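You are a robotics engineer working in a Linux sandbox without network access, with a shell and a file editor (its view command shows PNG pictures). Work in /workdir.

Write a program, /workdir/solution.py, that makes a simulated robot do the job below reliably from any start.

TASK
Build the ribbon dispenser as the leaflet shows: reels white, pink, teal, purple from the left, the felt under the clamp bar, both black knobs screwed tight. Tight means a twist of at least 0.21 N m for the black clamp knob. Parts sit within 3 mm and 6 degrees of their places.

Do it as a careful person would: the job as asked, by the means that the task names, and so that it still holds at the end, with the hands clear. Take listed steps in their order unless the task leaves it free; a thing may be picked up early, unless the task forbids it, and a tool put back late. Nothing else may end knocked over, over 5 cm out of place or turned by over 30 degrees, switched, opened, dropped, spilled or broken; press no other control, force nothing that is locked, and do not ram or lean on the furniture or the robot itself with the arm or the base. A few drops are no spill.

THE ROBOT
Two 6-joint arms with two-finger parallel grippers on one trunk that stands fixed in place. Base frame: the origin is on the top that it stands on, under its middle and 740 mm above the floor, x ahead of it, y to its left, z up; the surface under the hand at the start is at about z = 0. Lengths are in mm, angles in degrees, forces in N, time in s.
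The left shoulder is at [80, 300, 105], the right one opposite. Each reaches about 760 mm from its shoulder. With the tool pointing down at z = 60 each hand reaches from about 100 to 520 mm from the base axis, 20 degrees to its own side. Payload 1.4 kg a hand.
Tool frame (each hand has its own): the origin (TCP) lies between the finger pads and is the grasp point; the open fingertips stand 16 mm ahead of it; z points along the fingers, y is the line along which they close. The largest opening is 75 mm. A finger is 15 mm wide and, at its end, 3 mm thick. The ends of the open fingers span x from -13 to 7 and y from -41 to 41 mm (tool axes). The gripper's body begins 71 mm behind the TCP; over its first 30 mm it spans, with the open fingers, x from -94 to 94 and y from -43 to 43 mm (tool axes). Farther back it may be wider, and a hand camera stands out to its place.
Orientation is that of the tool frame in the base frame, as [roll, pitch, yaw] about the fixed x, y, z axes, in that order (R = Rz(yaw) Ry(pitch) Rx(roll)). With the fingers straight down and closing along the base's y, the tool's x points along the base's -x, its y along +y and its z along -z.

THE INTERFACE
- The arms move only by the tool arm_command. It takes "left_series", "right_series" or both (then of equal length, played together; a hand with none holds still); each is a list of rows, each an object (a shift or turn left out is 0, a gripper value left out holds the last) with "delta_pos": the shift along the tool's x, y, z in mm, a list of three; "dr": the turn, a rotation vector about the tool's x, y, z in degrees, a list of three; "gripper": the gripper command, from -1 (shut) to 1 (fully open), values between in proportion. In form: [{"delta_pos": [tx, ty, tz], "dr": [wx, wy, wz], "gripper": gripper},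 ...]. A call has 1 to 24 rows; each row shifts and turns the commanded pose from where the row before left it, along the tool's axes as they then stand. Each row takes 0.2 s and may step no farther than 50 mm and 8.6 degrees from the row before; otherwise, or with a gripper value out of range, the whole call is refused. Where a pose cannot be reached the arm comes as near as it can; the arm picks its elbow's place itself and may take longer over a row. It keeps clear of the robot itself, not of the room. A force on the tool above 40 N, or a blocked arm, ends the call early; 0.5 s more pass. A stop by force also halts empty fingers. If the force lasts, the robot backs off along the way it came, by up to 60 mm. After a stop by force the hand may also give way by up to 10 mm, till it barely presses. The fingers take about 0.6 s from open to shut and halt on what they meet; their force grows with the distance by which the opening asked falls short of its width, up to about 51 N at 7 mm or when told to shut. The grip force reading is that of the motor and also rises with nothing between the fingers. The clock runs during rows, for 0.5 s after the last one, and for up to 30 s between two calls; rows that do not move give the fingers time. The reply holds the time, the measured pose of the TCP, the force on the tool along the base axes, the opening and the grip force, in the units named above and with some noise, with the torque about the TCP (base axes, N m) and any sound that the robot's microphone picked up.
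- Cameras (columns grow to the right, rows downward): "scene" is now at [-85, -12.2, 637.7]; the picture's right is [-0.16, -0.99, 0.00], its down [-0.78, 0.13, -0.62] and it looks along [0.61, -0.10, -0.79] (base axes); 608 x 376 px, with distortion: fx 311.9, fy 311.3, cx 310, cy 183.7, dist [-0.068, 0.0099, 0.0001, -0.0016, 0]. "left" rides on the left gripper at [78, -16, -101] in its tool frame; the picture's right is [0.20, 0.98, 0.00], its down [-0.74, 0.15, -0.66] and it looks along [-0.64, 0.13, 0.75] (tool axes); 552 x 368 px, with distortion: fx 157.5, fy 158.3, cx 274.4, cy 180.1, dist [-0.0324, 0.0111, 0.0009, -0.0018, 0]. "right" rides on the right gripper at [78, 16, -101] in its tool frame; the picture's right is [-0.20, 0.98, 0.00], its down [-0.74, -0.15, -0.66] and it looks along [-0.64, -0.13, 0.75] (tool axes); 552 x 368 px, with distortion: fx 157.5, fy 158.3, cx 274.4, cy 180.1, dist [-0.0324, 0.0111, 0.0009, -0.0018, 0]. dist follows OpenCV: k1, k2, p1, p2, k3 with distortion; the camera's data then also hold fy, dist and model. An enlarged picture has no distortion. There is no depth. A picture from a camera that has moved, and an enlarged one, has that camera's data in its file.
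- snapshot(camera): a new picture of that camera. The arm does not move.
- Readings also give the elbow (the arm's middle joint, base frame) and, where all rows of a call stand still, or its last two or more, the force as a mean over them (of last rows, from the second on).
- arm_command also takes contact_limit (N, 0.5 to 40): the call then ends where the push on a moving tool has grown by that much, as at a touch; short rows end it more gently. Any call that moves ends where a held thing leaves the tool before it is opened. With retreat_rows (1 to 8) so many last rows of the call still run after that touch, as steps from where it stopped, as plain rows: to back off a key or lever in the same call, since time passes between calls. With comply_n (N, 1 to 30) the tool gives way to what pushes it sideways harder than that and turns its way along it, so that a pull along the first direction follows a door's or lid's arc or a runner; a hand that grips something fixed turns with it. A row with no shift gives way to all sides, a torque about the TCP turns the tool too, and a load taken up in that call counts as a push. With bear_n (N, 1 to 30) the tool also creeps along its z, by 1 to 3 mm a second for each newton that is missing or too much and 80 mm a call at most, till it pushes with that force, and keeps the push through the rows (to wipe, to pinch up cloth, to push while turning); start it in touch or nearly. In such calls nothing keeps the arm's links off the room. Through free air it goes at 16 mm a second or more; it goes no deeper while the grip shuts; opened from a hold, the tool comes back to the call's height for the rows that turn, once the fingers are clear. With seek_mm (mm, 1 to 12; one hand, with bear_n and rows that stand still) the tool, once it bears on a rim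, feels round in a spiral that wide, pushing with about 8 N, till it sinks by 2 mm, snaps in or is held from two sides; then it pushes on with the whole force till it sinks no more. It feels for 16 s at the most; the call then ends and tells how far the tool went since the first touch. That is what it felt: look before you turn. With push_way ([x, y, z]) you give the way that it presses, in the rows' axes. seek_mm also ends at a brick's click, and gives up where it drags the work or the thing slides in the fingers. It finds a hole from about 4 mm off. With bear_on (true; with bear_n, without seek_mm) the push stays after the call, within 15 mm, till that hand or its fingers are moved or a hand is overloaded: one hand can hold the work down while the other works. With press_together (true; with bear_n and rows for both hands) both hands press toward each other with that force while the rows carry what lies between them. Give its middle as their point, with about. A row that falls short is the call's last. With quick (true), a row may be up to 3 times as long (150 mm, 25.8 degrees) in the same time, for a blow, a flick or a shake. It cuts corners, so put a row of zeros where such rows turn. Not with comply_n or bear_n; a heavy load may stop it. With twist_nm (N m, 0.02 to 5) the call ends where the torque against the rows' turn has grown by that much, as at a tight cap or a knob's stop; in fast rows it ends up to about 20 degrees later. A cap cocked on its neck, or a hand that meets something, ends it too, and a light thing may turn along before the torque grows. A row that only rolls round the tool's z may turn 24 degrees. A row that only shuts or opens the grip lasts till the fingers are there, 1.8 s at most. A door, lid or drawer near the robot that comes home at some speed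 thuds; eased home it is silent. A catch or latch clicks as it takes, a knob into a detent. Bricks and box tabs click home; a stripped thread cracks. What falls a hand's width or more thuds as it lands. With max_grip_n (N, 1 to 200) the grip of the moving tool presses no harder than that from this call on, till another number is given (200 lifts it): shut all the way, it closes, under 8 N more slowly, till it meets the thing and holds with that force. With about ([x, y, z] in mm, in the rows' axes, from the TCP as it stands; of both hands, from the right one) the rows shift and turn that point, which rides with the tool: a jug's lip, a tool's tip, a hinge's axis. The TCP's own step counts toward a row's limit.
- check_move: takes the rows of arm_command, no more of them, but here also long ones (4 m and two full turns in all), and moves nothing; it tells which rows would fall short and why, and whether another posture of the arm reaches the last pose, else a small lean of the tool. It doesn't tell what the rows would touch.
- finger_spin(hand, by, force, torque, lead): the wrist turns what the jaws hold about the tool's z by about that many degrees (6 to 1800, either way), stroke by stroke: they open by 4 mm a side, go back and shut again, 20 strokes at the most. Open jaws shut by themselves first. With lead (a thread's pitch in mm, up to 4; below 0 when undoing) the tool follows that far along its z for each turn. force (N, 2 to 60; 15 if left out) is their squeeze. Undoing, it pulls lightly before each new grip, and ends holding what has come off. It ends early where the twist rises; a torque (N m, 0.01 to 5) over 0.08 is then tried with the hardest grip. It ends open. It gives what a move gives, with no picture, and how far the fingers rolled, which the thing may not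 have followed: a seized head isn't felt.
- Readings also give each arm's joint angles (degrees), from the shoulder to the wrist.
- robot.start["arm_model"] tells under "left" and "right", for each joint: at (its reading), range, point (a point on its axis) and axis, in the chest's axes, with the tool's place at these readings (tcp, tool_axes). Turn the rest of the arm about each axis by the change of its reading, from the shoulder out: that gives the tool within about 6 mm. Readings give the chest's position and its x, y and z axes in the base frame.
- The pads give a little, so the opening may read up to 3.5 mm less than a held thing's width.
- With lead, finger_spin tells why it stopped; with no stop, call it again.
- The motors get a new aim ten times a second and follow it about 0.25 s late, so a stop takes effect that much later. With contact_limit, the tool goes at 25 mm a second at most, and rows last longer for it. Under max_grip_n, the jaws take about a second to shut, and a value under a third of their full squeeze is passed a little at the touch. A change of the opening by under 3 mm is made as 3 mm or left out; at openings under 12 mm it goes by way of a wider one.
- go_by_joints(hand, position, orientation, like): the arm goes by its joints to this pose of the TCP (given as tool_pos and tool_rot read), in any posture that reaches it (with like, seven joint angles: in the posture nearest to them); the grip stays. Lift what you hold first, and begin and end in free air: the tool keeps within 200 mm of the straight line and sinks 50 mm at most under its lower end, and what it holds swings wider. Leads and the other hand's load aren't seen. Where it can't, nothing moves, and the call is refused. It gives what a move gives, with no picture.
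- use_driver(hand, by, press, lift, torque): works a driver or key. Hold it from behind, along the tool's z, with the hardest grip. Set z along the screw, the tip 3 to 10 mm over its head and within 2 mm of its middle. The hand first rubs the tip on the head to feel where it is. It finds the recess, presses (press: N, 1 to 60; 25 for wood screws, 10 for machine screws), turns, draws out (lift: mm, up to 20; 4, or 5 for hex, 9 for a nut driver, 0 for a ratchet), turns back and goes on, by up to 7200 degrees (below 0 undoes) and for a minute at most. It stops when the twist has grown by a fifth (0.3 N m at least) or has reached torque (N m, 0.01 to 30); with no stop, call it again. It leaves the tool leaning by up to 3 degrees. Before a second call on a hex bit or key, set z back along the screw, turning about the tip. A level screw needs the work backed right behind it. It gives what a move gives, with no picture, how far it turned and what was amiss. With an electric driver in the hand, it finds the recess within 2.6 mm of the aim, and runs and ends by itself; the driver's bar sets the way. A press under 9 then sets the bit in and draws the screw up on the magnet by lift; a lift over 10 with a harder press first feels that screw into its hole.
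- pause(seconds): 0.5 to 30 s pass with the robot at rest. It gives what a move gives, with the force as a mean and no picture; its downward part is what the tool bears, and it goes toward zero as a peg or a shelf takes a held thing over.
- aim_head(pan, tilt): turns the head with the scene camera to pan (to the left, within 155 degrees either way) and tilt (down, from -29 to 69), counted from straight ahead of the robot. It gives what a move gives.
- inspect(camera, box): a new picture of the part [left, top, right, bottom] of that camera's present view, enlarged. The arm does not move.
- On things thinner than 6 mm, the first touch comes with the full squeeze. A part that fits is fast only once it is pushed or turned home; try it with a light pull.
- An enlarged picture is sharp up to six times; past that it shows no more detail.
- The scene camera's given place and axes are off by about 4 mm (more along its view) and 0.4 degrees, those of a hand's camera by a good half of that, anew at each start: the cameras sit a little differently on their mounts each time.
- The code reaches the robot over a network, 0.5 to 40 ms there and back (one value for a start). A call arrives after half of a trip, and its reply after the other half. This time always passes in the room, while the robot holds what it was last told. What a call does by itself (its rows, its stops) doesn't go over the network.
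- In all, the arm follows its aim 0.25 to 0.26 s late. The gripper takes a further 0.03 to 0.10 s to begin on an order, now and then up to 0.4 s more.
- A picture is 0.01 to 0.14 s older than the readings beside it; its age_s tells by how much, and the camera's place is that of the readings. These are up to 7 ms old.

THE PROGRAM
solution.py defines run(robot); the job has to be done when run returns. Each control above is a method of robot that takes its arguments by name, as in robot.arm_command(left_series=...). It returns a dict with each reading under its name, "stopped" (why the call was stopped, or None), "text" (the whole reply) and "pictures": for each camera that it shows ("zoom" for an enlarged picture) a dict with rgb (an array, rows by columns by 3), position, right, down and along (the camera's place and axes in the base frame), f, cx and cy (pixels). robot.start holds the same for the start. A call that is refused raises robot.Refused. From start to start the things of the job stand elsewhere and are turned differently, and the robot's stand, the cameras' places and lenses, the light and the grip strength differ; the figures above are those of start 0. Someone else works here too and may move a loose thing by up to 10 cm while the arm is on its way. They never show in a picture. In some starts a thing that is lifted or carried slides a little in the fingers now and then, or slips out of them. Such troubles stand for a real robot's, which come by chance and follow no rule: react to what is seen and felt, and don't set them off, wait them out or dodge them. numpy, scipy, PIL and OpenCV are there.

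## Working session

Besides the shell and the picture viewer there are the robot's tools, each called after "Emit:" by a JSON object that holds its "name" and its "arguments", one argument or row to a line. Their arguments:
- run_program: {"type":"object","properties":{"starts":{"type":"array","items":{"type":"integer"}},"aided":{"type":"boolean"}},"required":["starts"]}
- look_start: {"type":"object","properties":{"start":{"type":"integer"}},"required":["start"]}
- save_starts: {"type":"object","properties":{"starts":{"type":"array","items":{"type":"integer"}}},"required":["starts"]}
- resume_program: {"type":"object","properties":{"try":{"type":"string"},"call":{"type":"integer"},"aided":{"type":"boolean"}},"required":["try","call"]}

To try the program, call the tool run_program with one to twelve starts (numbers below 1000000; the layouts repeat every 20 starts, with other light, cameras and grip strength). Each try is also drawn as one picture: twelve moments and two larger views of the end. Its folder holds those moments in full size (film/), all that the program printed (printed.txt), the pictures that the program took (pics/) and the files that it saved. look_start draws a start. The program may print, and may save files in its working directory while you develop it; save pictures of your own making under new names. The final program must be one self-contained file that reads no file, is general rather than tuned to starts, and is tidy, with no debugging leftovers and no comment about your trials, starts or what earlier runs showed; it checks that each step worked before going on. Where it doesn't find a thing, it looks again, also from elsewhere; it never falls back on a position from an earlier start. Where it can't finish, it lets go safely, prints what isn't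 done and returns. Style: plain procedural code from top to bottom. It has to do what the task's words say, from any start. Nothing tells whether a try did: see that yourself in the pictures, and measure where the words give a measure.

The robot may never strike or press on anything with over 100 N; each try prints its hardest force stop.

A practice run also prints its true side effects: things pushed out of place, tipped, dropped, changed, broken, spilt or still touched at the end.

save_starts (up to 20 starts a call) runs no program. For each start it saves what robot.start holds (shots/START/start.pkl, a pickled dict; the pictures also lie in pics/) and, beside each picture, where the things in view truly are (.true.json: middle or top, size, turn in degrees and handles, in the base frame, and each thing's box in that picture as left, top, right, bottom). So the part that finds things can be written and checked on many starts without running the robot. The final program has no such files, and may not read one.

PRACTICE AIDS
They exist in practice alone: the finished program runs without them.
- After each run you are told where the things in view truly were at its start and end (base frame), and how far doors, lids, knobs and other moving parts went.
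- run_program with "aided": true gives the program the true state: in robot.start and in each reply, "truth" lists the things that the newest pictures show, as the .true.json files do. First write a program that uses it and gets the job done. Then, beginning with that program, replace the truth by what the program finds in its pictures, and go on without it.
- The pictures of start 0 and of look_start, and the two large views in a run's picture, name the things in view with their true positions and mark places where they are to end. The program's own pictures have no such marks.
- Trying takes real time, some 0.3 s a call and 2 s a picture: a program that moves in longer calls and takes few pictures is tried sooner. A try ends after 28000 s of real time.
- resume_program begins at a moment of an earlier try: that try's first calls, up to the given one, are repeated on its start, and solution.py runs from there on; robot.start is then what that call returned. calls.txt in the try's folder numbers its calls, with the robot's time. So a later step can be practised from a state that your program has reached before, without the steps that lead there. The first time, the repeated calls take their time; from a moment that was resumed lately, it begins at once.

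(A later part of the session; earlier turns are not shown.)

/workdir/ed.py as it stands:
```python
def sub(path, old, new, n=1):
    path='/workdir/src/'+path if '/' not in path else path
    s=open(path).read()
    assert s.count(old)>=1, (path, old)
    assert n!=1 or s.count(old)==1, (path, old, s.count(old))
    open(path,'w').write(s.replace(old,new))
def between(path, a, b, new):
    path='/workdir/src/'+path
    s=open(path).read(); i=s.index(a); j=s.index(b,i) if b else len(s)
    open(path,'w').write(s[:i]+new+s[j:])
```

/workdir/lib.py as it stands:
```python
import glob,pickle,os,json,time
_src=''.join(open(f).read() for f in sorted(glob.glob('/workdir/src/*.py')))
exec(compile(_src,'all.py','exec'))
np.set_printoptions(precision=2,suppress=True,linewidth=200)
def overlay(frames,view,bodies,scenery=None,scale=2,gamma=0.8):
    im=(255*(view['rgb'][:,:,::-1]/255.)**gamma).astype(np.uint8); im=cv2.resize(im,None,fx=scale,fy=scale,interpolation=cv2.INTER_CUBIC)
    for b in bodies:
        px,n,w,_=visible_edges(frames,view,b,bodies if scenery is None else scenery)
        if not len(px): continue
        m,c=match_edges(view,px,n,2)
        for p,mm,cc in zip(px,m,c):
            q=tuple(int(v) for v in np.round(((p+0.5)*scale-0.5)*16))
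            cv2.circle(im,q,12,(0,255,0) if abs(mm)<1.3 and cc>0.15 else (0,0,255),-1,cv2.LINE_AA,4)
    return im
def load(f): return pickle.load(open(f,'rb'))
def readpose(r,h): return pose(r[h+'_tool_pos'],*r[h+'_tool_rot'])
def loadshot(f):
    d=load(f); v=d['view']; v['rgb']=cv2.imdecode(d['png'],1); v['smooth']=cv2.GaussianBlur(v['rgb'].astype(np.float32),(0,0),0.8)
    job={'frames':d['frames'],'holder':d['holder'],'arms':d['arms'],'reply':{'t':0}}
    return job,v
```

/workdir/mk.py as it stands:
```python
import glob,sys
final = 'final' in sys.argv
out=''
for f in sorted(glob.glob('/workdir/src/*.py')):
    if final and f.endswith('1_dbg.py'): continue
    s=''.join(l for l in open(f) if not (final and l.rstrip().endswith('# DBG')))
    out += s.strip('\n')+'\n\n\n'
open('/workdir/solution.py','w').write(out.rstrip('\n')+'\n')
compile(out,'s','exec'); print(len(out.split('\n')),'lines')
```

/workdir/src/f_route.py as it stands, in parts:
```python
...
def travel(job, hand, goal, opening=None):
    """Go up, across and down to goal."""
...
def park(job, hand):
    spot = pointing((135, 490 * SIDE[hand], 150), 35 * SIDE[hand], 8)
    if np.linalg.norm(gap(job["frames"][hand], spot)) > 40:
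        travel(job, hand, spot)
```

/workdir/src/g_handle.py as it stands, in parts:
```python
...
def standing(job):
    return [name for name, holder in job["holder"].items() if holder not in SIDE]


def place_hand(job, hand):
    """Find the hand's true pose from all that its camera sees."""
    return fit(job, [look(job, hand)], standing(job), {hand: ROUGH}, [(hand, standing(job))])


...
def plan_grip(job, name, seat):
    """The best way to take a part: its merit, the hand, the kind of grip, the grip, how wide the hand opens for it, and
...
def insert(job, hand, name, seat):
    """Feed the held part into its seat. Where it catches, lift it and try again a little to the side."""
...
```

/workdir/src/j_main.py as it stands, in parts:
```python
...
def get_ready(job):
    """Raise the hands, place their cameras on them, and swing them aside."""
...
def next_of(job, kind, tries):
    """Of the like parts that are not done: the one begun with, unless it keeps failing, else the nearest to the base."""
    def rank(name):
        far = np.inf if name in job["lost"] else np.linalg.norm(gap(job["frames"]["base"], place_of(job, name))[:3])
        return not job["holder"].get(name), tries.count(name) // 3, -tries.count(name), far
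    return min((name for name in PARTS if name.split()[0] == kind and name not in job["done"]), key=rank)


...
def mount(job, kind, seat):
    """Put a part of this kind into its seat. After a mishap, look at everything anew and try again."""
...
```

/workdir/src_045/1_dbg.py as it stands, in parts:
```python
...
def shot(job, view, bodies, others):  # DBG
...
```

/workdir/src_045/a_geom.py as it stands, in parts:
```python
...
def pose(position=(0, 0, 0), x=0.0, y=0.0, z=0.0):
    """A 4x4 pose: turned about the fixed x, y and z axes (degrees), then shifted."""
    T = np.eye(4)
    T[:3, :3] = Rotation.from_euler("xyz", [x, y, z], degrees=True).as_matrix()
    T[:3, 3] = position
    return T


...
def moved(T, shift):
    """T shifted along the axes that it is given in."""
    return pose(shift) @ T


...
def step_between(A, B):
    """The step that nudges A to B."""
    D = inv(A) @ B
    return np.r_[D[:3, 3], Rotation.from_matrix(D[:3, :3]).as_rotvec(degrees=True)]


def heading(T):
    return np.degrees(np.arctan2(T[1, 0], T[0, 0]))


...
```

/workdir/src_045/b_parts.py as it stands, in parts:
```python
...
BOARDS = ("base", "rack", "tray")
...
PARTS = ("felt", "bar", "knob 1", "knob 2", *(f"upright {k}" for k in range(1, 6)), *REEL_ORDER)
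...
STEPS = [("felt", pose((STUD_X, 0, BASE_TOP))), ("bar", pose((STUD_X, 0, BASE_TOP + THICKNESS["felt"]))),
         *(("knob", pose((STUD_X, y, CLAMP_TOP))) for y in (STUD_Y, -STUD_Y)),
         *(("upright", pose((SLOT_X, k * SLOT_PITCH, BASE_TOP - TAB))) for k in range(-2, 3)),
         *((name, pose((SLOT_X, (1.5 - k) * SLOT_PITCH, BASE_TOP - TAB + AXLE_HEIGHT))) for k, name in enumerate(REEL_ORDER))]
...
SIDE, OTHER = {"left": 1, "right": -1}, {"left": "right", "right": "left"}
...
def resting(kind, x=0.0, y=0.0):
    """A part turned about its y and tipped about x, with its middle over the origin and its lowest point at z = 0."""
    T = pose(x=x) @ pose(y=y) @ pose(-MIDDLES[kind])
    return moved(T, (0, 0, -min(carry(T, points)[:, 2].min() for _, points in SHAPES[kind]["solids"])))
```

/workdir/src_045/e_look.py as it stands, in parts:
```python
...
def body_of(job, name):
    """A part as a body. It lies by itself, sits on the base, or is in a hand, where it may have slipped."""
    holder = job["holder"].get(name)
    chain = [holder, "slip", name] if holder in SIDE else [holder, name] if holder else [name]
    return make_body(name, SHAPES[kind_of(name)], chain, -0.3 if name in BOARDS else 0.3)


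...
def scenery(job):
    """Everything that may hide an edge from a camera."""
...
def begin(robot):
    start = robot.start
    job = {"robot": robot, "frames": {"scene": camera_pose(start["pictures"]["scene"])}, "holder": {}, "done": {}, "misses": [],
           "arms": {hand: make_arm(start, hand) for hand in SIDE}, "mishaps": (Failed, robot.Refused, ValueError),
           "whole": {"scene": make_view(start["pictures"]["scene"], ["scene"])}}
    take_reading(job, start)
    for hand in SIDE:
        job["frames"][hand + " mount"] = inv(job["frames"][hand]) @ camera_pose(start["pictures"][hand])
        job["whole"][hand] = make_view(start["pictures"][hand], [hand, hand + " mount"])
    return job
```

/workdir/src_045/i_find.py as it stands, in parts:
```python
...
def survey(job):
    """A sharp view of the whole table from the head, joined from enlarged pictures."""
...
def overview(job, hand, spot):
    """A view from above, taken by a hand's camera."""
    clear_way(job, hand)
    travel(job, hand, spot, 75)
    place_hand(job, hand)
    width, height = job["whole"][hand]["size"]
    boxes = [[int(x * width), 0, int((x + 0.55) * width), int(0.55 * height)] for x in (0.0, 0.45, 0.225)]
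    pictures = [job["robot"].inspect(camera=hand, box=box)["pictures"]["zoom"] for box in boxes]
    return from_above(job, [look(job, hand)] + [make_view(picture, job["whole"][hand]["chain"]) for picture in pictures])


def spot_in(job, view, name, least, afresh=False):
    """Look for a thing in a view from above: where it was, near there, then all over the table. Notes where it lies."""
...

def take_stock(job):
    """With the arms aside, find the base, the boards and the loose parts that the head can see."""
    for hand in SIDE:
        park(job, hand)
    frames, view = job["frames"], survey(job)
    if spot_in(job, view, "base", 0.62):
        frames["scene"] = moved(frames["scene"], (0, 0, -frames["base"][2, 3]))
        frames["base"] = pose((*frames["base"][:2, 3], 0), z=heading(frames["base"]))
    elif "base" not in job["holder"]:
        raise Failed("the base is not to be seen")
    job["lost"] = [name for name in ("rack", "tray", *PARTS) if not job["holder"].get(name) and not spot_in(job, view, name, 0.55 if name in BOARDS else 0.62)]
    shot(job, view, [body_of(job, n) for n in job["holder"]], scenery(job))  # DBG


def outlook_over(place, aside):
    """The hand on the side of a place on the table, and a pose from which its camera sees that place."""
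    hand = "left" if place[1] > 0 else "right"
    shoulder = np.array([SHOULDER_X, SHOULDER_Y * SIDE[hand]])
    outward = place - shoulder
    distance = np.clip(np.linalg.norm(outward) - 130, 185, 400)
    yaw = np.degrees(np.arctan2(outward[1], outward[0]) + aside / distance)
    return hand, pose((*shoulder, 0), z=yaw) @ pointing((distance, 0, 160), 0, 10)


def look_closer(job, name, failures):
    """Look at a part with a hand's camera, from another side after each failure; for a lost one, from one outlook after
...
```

```bash
cd /workdir && cat > /tmp/e6.py <<'EOF'
import sys; sys.path.insert(0,'/workdir')
from ed import *
between('i_find.py','def take_stock(','def outlook_over(','''def take_stock(job):
    """With the arms aside, find the base, the boards and the loose parts that the head can see."""
    for hand in SIDE:
        park(job, hand)
    frames, view = job["frames"], survey(job)
    if spot_in(job, view, "base", 0.62):
        frames["scene"] = moved(frames["scene"], (0, 0, -frames["base"][2, 3]))
    elif "base" not in job["holder"]:
        look_closer(job, "base", 0)
        take_stock(job)
        return
    frames["base"] = pose((*frames["base"][:2, 3], 0), z=heading(frames["base"]))
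    job["lost"] = [name for name in ("rack", "tray", *PARTS)
                   if not job["holder"].get(name) and not spot_in(job, view, name, 0.55 if name in BOARDS else 0.62)]
    shot(job, view, [body_of(job, n) for n in job["holder"]], scenery(job))  # DBG


''')
sub('i_find.py','''    travel(job, hand, spot, 75)
    place_hand(job, hand)
''','''    travel(job, hand, spot, 75)
    if standing(job):
        place_hand(job, hand)
''')
sub('e_look.py','"done": {}, "misses": [],','"done": {},\n           "lost": [*BOARDS, *PARTS], "misses": [],')
EOF
python3 /tmp/e6.py && python3 mk.py && cat > solution.py <<'EOF'
import sys; sys.path.insert(0,'/workdir')
import lib
from lib import *
def run(robot):
    job=begin(robot); get_ready(job); real=lib.spot_in; n=[0]
    def spot(job,view,name,*a):
        if name=='base':
            n[0]+=1
            if n[0]==1: return False
        return real(job,view,name,*a)
    lib.spot_in=spot
    take_stock(job); print(step_between(pose(),job['frames']['base']), job['lost'])
    print(mount(job,*STEPS[0]))
EOF
```

```text
1848 lines
```

Emit:
{"name": "run_program", "arguments": {
  "starts": [3,17],
  "aided": false
}}

```text
start 3: the program ran to its end; ended at 116 s after 79 calls; force stops 0; side effects: none; picture: runs/048_start3/film.png
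truly, at the start (base frame, mm): wooden upright middle [327.0, 237.0, 47.0], turned -86.0 degrees; wooden upright middle [330.0, 191.0, 47.0], turned -86.0 degrees; wooden upright middle [333.0, 145.0, 47.0], turned -86.0 degrees; wooden upright middle [336.0, 99.0, 47.0], turned -86.0 degrees; wooden upright middle [339.0, 53.0, 47.0], turned -86.0 degrees; white lace reel middle [325.0, -425.0, 34.0], turned 0.0 degrees; pink ribbon reel middle [225.0, -515.0, 34.0], turned 0.0 degrees; teal ribbon reel middle [325.0, -515.0, 34.0], turned 0.0 degrees; green felt strip middle [188.0, 136.0, 19.0], turned -86.0 degrees; silver clamp bar middle [243.0, 140.0, 20.0], turned -86.0 degrees; black clamp knob middle [292.0, -336.0, 15.0], turned -99.0 degrees; black clamp knob middle [350.0, -363.0, 15.0], turned -68.0 degrees; purple sock middle [546.0, 307.0, 19.0], its own corners (two of the hem, then the upper outer ends) [[492.0, 277.0, 3.0], [598.0, 326.0, 1.0], [564.0, 342.0, 2.0], [551.0, 343.0, 7.0]], the middle of its top edge [566.0, 320.0, 51.0], 38% lying open; dispenser leaflet middle [526.0, -148.0, 133.0], turned -87.0 degrees; purple sock middle [553.0, 377.0, 16.0], its own corners (two of the hem, then the upper outer ends) [[488.0, 361.0, 3.0], [571.0, 411.0, 9.0], [540.0, 426.0, 2.0], [585.0, 416.0, 19.0]], the middle of its top edge [586.0, 362.0, 15.0], 40% lying open; small pink lace top middle [552.0, 177.0, 31.0], its own corners (two of the hem, then the upper outer ends) [[568.0, 250.0, 10.0], [616.0, 85.0, 2.0], [547.0, 152.0, 1.0], [533.0, 173.0, 1.0]], the middle of its top edge [612.0, 147.0, 2.0], 15% lying open
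truly, at the end (base frame, mm): wooden upright middle [336.0, 99.0, 47.0], turned -86.0 degrees; wooden upright middle [339.0, 53.0, 47.0], turned -86.0 degrees; white lace reel middle [325.0, -425.0, 34.0], turned 0.0 degrees; pink ribbon reel middle [225.0, -515.0, 34.0], turned 0.0 degrees; teal ribbon reel middle [325.0, -515.0, 34.0], turned 0.0 degrees; purple ribbon reel middle [225.0, -425.0, 34.0], turned 0.0 degrees; green felt strip middle [210.0, -160.0, 27.0], turned -90.0 degrees; silver clamp bar middle [243.0, 140.0, 20.0], turned -86.0 degrees; black clamp knob middle [292.0, -336.0, 15.0], turned -99.0 degrees; black clamp knob middle [350.0, -363.0, 15.0], turned -68.0 degrees; dispenser base middle [264.0, -160.0, 25.0], turned -90.0 degrees; board of reels middle [275.0, -445.0, 7.0], turned -90.0 degrees; board of uprights middle [278.0, 142.0, 8.0], turned -86.0 degrees; dispenser leaflet middle [526.0, -148.0, 133.0], turned -87.0 degrees; green shorts middle [546.0, -488.0, 37.0], its own corners (two of the hem, then the upper outer ends) [[508.0, -464.0, 1.0], [527.0, -550.0, 2.0], [577.0, -512.0, 2.0], [592.0, -463.0, 1.0]], the middle of its top edge [638.0, -482.0, 6.0], 24% lying open
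[ 265.12 -167.7     0.      0.      0.      0.38] ['pink']
felt

start 17: the program ran to its end; ended at 120 s after 85 calls; force stops 0; side effects: none; picture: runs/048_start17/film.png
truly, at the start (base frame, mm): wooden upright middle [380.0, 427.0, 47.0], turned -84.0 degrees; wooden upright middle [385.0, 382.0, 47.0], turned -84.0 degrees; wooden upright middle [390.0, 336.0, 47.0], turned -84.0 degrees; wooden upright middle [395.0, 290.0, 47.0], turned -84.0 degrees; wooden upright middle [400.0, 244.0, 47.0], turned -84.0 degrees; white lace reel middle [375.0, -225.0, 34.0], turned 0.0 degrees; pink ribbon reel middle [275.0, -315.0, 34.0], turned 0.0 degrees; teal ribbon reel middle [375.0, -315.0, 34.0], turned 0.0 degrees; purple ribbon reel middle [275.0, -225.0, 34.0], turned 0.0 degrees; green felt strip middle [246.0, 320.0, 19.0], turned -84.0 degrees; silver clamp bar middle [301.0, 326.0, 20.0], turned -84.0 degrees; black clamp knob middle [190.0, -217.0, 7.0], turned 11.0 degrees; black clamp knob middle [364.0, -125.0, 15.0], turned -78.0 degrees; board of uprights middle [336.0, 330.0, 8.0], turned -84.0 degrees; board of reels middle [325.0, -245.0, 7.0], turned -90.0 degrees; green shorts middle [596.0, -288.0, 37.0], its own corners (two of the hem, then the upper outer ends) [[558.0, -264.0, 1.0], [577.0, -350.0, 2.0], [627.0, -312.0, 2.0], [642.0, -263.0, 1.0]], the middle of its top edge [688.0, -282.0, 6.0], 24% lying open
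truly, at the end (base frame, mm): wooden upright middle [380.0, 427.0, 47.0], turned -84.0 degrees; wooden upright middle [385.0, 382.0, 47.0], turned -84.0 degrees; wooden upright middle [390.0, 336.0, 47.0], turned -84.0 degrees; wooden upright middle [395.0, 290.0, 47.0], turned -84.0 degrees; wooden upright middle [400.0, 244.0, 47.0], turned -84.0 degrees; white lace reel middle [375.0, -225.0, 34.0], turned 0.0 degrees; pink ribbon reel middle [275.0, -315.0, 34.0], turned 0.0 degrees; teal ribbon reel middle [375.0, -315.0, 34.0], turned 0.0 degrees; purple ribbon reel middle [275.0, -225.0, 34.0], turned 0.0 degrees; green felt strip middle [260.0, 40.0, 27.0], turned -90.0 degrees; silver clamp bar middle [301.0, 326.0, 20.0], turned -84.0 degrees; black clamp knob middle [190.0, -217.0, 7.0], turned 11.0 degrees; black clamp knob middle [364.0, -125.0, 15.0], turned -78.0 degrees; dispenser base middle [315.0, 40.0, 25.0], turned -90.0 degrees; board of uprights middle [336.0, 330.0, 8.0], turned -84.0 degrees; dispenser leaflet middle [579.0, 45.0, 133.0], turned -91.0 degrees
[314.67  38.54   0.     0.     0.    -0.36] []
felt
```

```bash
cd /workdir && python3 mk.py && cat tu.py && ls runs/045_start86/*.pkl runs/045_start83/*.pkl | head -30 | tr '\n' ' '
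```

```text
1848 lines
from lib import *
import lib,sys
lib.log=lambda j,*a: None
lib.clear_of_robot=lambda *a: True
seen=set()
for d in sorted(glob.glob('runs/03[459]*')+glob.glob('runs/044*')+glob.glob('runs/033*')):
    lay=int(d.split('start')[1])%20; f=d+'/cp_bar.pkl'
    if lay in seen or not os.path.exists(f): continue
    seen.add(lay); job=load(f); job['reply']={'t':0}; job['misses']=[]; out=[]
    for step,(kind,seat) in enumerate(STEPS):
        if step<2: continue
        name=next_of(job,kind,[])
        if name not in job['holder']: continue
        if kind in sys.argv[1:] or kind_of(kind) in sys.argv[1:]:
            p=plan_grip(job,name,seat)
            if len(p)==1: out.append('NONE')
            else:
                m,hand,hold,grip,op,turn=p; arm=job['arms'][hand]; T=best_seat(job,hand,name,seat,grip)[1]
                q=solve_joints(arm,moved(job['frames']['base']@T@grip,(0,0,17)))[0]; qp,room=solve_joints(arm,place_of(job,name)@turn@grip)
                out.append(f"{hand[0]}{180-lean(grip):.0f} m{m:.1f} q{q[2]:.0f} r{room:.0f}"+(f' o{op}' if op!=hold['open'] else ''))
        job['holder'][name]='base'; job['frames'][name]=seat; job['done'][name]=step
    print(lay,job['frames']['base'][:2,3].round(),' | '.join(out))
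runs/045_start83/cp_bar.pkl runs/045_start83/cp_felt.pkl runs/045_start83/cp_knob1.pkl runs/045_start83/cp_knob2.pkl runs/045_start83/cp_pink.pkl runs/045_start83/cp_purple.pkl runs/045_start83/cp_teal.pkl runs/045_start83/cp_upright1.pkl runs/045_start83/cp_upright2.pkl runs/045_start83/cp_upright3.pkl runs/045_start83/cp_upright4.pkl runs/045_start83/cp_upright5.pkl runs/045_start83/cp_white.pkl runs/045_start86/cp_bar.pkl runs/045_start86/cp_felt.pkl runs/045_start86/cp_knob1.pkl runs/045_start86/cp_knob2.pkl runs/045_start86/cp_pink.pkl runs/045_start86/cp_purple.pkl runs/045_start86/cp_teal.pkl runs/045_start86/cp_upright1.pkl runs/045_start86/cp_upright2.pkl runs/045_start86/cp_upright3.pkl runs/045_start86/cp_upright4.pkl runs/045_start86/cp_upright5.pkl runs/045_start86/cp_white.pkl 
```

```bash
cd /workdir && cat > tg.py <<'EOF'
from lib import *
import lib,sys
lib.log=lambda j,*a: None
lib.clear_of_robot=lambda *a: True
for run in sys.argv[1:]:
    cps=sorted((load(f) for f in glob.glob(f'runs/{run}/cp_upright*.pkl')),key=lambda j:len(j['done']))
    job=cps[2]; job['reply']={'t':0}; job['misses']=[]
    name=next_of(job,'upright',[]); seat=STEPS[7][1]; B=job['frames']['base']
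    print(run,B[:2,3])
    for x,y in ((122,100),(122,0),(122,-100),(-125,0)):
        out=[]
        for yaw in range(0,360,45):
            job['frames'][name]=B@pose((x,y,0),z=yaw)@resting('upright',90)
            p=plan_grip(job,name,seat)
            out.append('NONE' if len(p)==1 else f"{p[1][0]}{p[2].get('cost',0)}:{p[0]:.0f}")
        print('  ',x,y,' '.join(f'{o:9s}' for o in out),flush=True)
EOF
export OMP_NUM_THREADS=1 OPENBLAS_NUM_THREADS=1; (timeout 500 python3 tg.py 045_start86 045_start83 > /tmp/a.txt &  timeout 500 python3 tg.py 045_start90 045_start89 > /tmp/b.txt; wait); cat /tmp/a.txt /tmp/b.txt
```

```text
045_start86 [318.25 -59.81]
   122 100 l10:-18   NONE      NONE      NONE      l10:-19   NONE      NONE      NONE     
   122 0 r10:-22   NONE      NONE      NONE      r10:-25   NONE      NONE      NONE     
   122 -100 r10:-25   NONE      NONE      NONE      r10:-23   NONE      NONE      NONE     
   -125 0 r10:-13   r10:-12   l10:-11   l10:-11   l10:-11   NONE      NONE      NONE     
045_start83 [ 270.17 -162.23]
   122 100 r10:-17   NONE      NONE      NONE      r15:-25   NONE      NONE      NONE     
   122 0 r10:-17   NONE      NONE      NONE      r10:-25   NONE      NONE      NONE     
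   122 -100 r10:-25   NONE      NONE      NONE      r10:-18   NONE      NONE      NONE     
   -125 0 r10:-13   r10:-12   l10:-13   l10:-18   l10:-16   NONE      NONE      NONE     
045_start90 [ 313.21 -156.22]
   122 100 r10:-23   NONE      NONE      NONE      r15:-25   NONE      NONE      NONE     
   122 0 r10:-17   NONE      NONE      NONE      r10:-25   NONE      NONE      NONE     
   122 -100 r10:-25   NONE      NONE      NONE      r10:-18   NONE      NONE      NONE     
   -125 0 r10:-13   r10:-12   l15:-15   l10:-13   l10:-12   NONE      NONE      NONE     
045_start89 [ 319.32 -114.23]
   122 100 r10:-20   NONE      NONE      NONE      r15:-25   NONE      NONE      NONE     
   122 0 r10:-17   NONE      NONE      NONE      r10:-25   NONE      NONE      NONE     
   122 -100 r10:-25   NONE      NONE      NONE      r10:-18   NONE      NONE      NONE     
   -125 0 r10:-13   r10:-12   l15:-15   l10:-11   l10:-11   NONE      NONE      NONE     
```

```bash
cd /workdir && python3 mk.py final && awk 'length>120 {print FILENAME":"NR": "length}' solution.py | wc -l; for f in src/*.py; do awk -v f=$f 'length>120 && !/# DBG$/ {print f":"NR": "$0}' $f; done; python3 -m pyflakes solution.py 2>&1 | head
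```

```text
1794 lines
39
src/b_parts.py:20:          *((name, pose((SLOT_X, (1.5 - k) * SLOT_PITCH, BASE_TOP - TAB + AXLE_HEIGHT))) for k, name in enumerate(REEL_ORDER))]
src/b_parts.py:48:     half = [(29.75, 0), (29.75, 12.45), (39.7, 12.45), (39.7, 44.7), (21.85, UPRIGHT_TOP), (9, UPRIGHT_TOP), (4.1, 70), (4.1, 55.5)]
src/b_parts.py:50:     pieces = [half[:2] + mirrored[-2:], half[2:4] + [(33.9, 55.5), (-33.9, 55.5)] + mirrored[-4:-2], half[3:], mirrored[:5]]
src/b_parts.py:51:     return shape(prism_edges(half + mirrored, -5.84, 5.84, 1, ribs=range(16)), [prism(p, -5.84, 5.84, 1) for p in pieces])
src/b_parts.py:88:     lines = [((5.7, 3.45, 13), (5.75, 7.7, -11)), ((5.95, 9.2, -15.5), (5.8, 24, -50.5)), ((-10.5, 0.25, 10.9), (-32, 1.05, -13.4))]
src/b_parts.py:104: MIDDLES = {kind: np.mean([points.mean(axis=0) for _, points in form["solids"]], axis=0) for kind, form in SHAPES.items()}
src/b_parts.py:115: SHOULDERS = shape(solids=[prism(circle(38, SHOULDER_X, y, 12), 0, 30, 2) + prism(circle(62, SHOULDER_X, y, 12), 75, 140, 2)
src/e_look.py:41:     bodies = [body_of(job, name) for name in job["holder"]] + [make_body("robot", form, []) for form in (FEET, SHOULDERS)]
src/e_look.py:73:     spreads = {name: np.array(spread, float) for name, spread in {**spreads, **{n: PLAY[kind_of(n)] for n in seats}}.items()}
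src/f_route.py:8:     """The bodies' convex solids in the robot's frame: planes, corners, and extents along x, y, z and other directions."""
src/f_route.py:89:     """Ways from above start to above goal: straight ones, with the hand turning as the joints do, and the joints' own arc."""
src/f_route.py:93:         middle = [forward(arm, first + share * (last - first))[0] for share in ((0.5,) if straight else (0.25, 0.5, 0.75))]
src/g_handle.py:12: FLANGE_FIRST = [[pose((0, side * y, z), -12 * side) for y, z in ((0, 10.5), (0, 3.3), (6.5, 2.8), (6.5, 2.8), (6.5, -6))]
src/g_handle.py:23:     return {"hands": ("left", "right"), "width": 22, "force": force, "open": 42, "entry": STUD_TOP - level, "let go": let_go,
src/g_handle.py:32:     "knob": {"hands": ("right", "left"), "width": 26, "force": 35, "open": 44, "entry": STUD_TOP - CLAMP_TOP, "let go": (1, 7),
src/g_handle.py:35:     "upright": {"hands": ("left", "right"), "width": 11.5, "force": 200, "open": 28, "entry": TAB, "let go": (-4.7, 1.3),
src/g_handle.py:45:     return {"cost": cost, "width": width, "open": opening, "force": force, "grips": grips, "stands": stands, "passes": passes}
src/g_handle.py:62:     **{strip: [spare(10, thickness, 24, 15, [pose(MIDDLES[strip], y=y) @ tip_at((0, 24, 0), -90, 10) for y in (90, -90)],
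src/g_handle.py:64:     "knob": [spare(10, 26, 38, 35, [tip_at(MIDDLES["knob"], 0, tilt) @ pose((0, 0, 6)) for tilt in (70, 85, -70)], STANDS["knob"]),
src/g_handle.py:71:                 spare(11, 11.5, 28, 200, by_faces((135, -135, 180, 90, -90)), [resting("upright", y=y) for y in (90, -90, 180)], True),
src/g_handle.py:75:     "reel": [spare(10, 51, 68, 20, [tip_at((0, -14.3 * np.sign(tilt), 0), 90, tilt) @ pose((0, 0, 9)) for tilt in (45, -45, 55)],
src/g_handle.py:164:         if fit(job, views, standing(job), {hand: FINE, name: scale * np.array(LYING)}, [(name, [name])])[name] > 0.45 + 0.05 * scale:
src/g_handle.py:243:                     merit = most - sum(0.2 * cramped(job["arms"][hand], [A, drawn_back(A, 60)], 30) for hand, A in tools.items())
src/g_handle.py:380:     """Lower the part that has entered; where it catches, sway it slowly under a light push. Returns whether it is down."""
src/g_handle.py:388:         sway = [np.r_[carry(pose(z=turn + 170 * k), (4, 0, 0)), 0, 0, 0.8 * (-1) ** (k + stuck)] for k in range(2) if stuck]
src/g_handle.py:443:     travel(job, hand, tool_for(job, name, moved(frames["base"] @ seat, (0, 0, rule["entry"] + rule["ways in"][0][0][2, 3] + 18))))
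src/h_screw.py:30:     reply = take_reading(job, job["robot"].arm_command(**{hand + "_series": [{"dr": [0, 0, angle / count]}] * count}, **options))
src/i_find.py:21: OUTLOOKS = [("left", pointing((270, -130, 190), -90, 30), (150, -330)), ("right", pointing((270, 130, 190), 90, 30), (150, 330)),
src/i_find.py:22:             ("right", pointing((330, -380, 170), -10, 15), (380, -400)), ("left", pointing((330, 300, 170), 0, 15), (380, 300)),
src/i_find.py:53:     axes = np.array([(u, v, 0), (-v, u, 0), (0, 0, 1)]).T / (0.1 + 0.35 * depth, 0.1 + 0.12 * depth, 0.45 - 0.25 * colour[2])
src/i_find.py:71:         around = pixel_values(view["bare"], outline + outward) if name in BOARDS else 1 - pixel_values(alike, outline + outward)
src/i_find.py:141:     merit = met * colour_fit(view, name, alike, pixels) * min(1, 0.35 + seen) * (1 - lean(T) / 900) if len(pixels) > 10 else 0.0
src/i_find.py:154:         guesses, chosen = [g for cell in cells for rest in rests for g in guess_poses(job, view, name, alike, *rest, cell)], []
src/i_find.py:156:             if len(chosen) < (16 if loose else 4) and all(np.linalg.norm(gap(T, A) * (1, 1, 1, 0.5, 0.5, 0.5)) > 9 for A in chosen):
src/i_find.py:183:     return from_above(job, [look(job, hand)] + [make_view(picture, job["whole"][hand]["chain"]) for picture in pictures])
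src/i_find.py:189:     results = [judge_pose(job, view, name, likeness(job, view, name), place_of(job, name), False) if known else (0.0, None)]
src/j_main.py:16:     """Of the like parts that are not done: the one begun with, unless it keeps failing, else the nearest to the base."""
src/j_main.py:42:             lying, seated = place_of(job, name), job["frames"]["base"] @ moved(seat, HANDLING[kind_of(name)]["rests"] * UP)
src/j_main.py:89:     met = fit(job, [look(job, "scene", corners_of(job, *built))], built, {"scene": FINE, **unfastened}, [("scene", built)])
python3.13: No module named pyflakes
```

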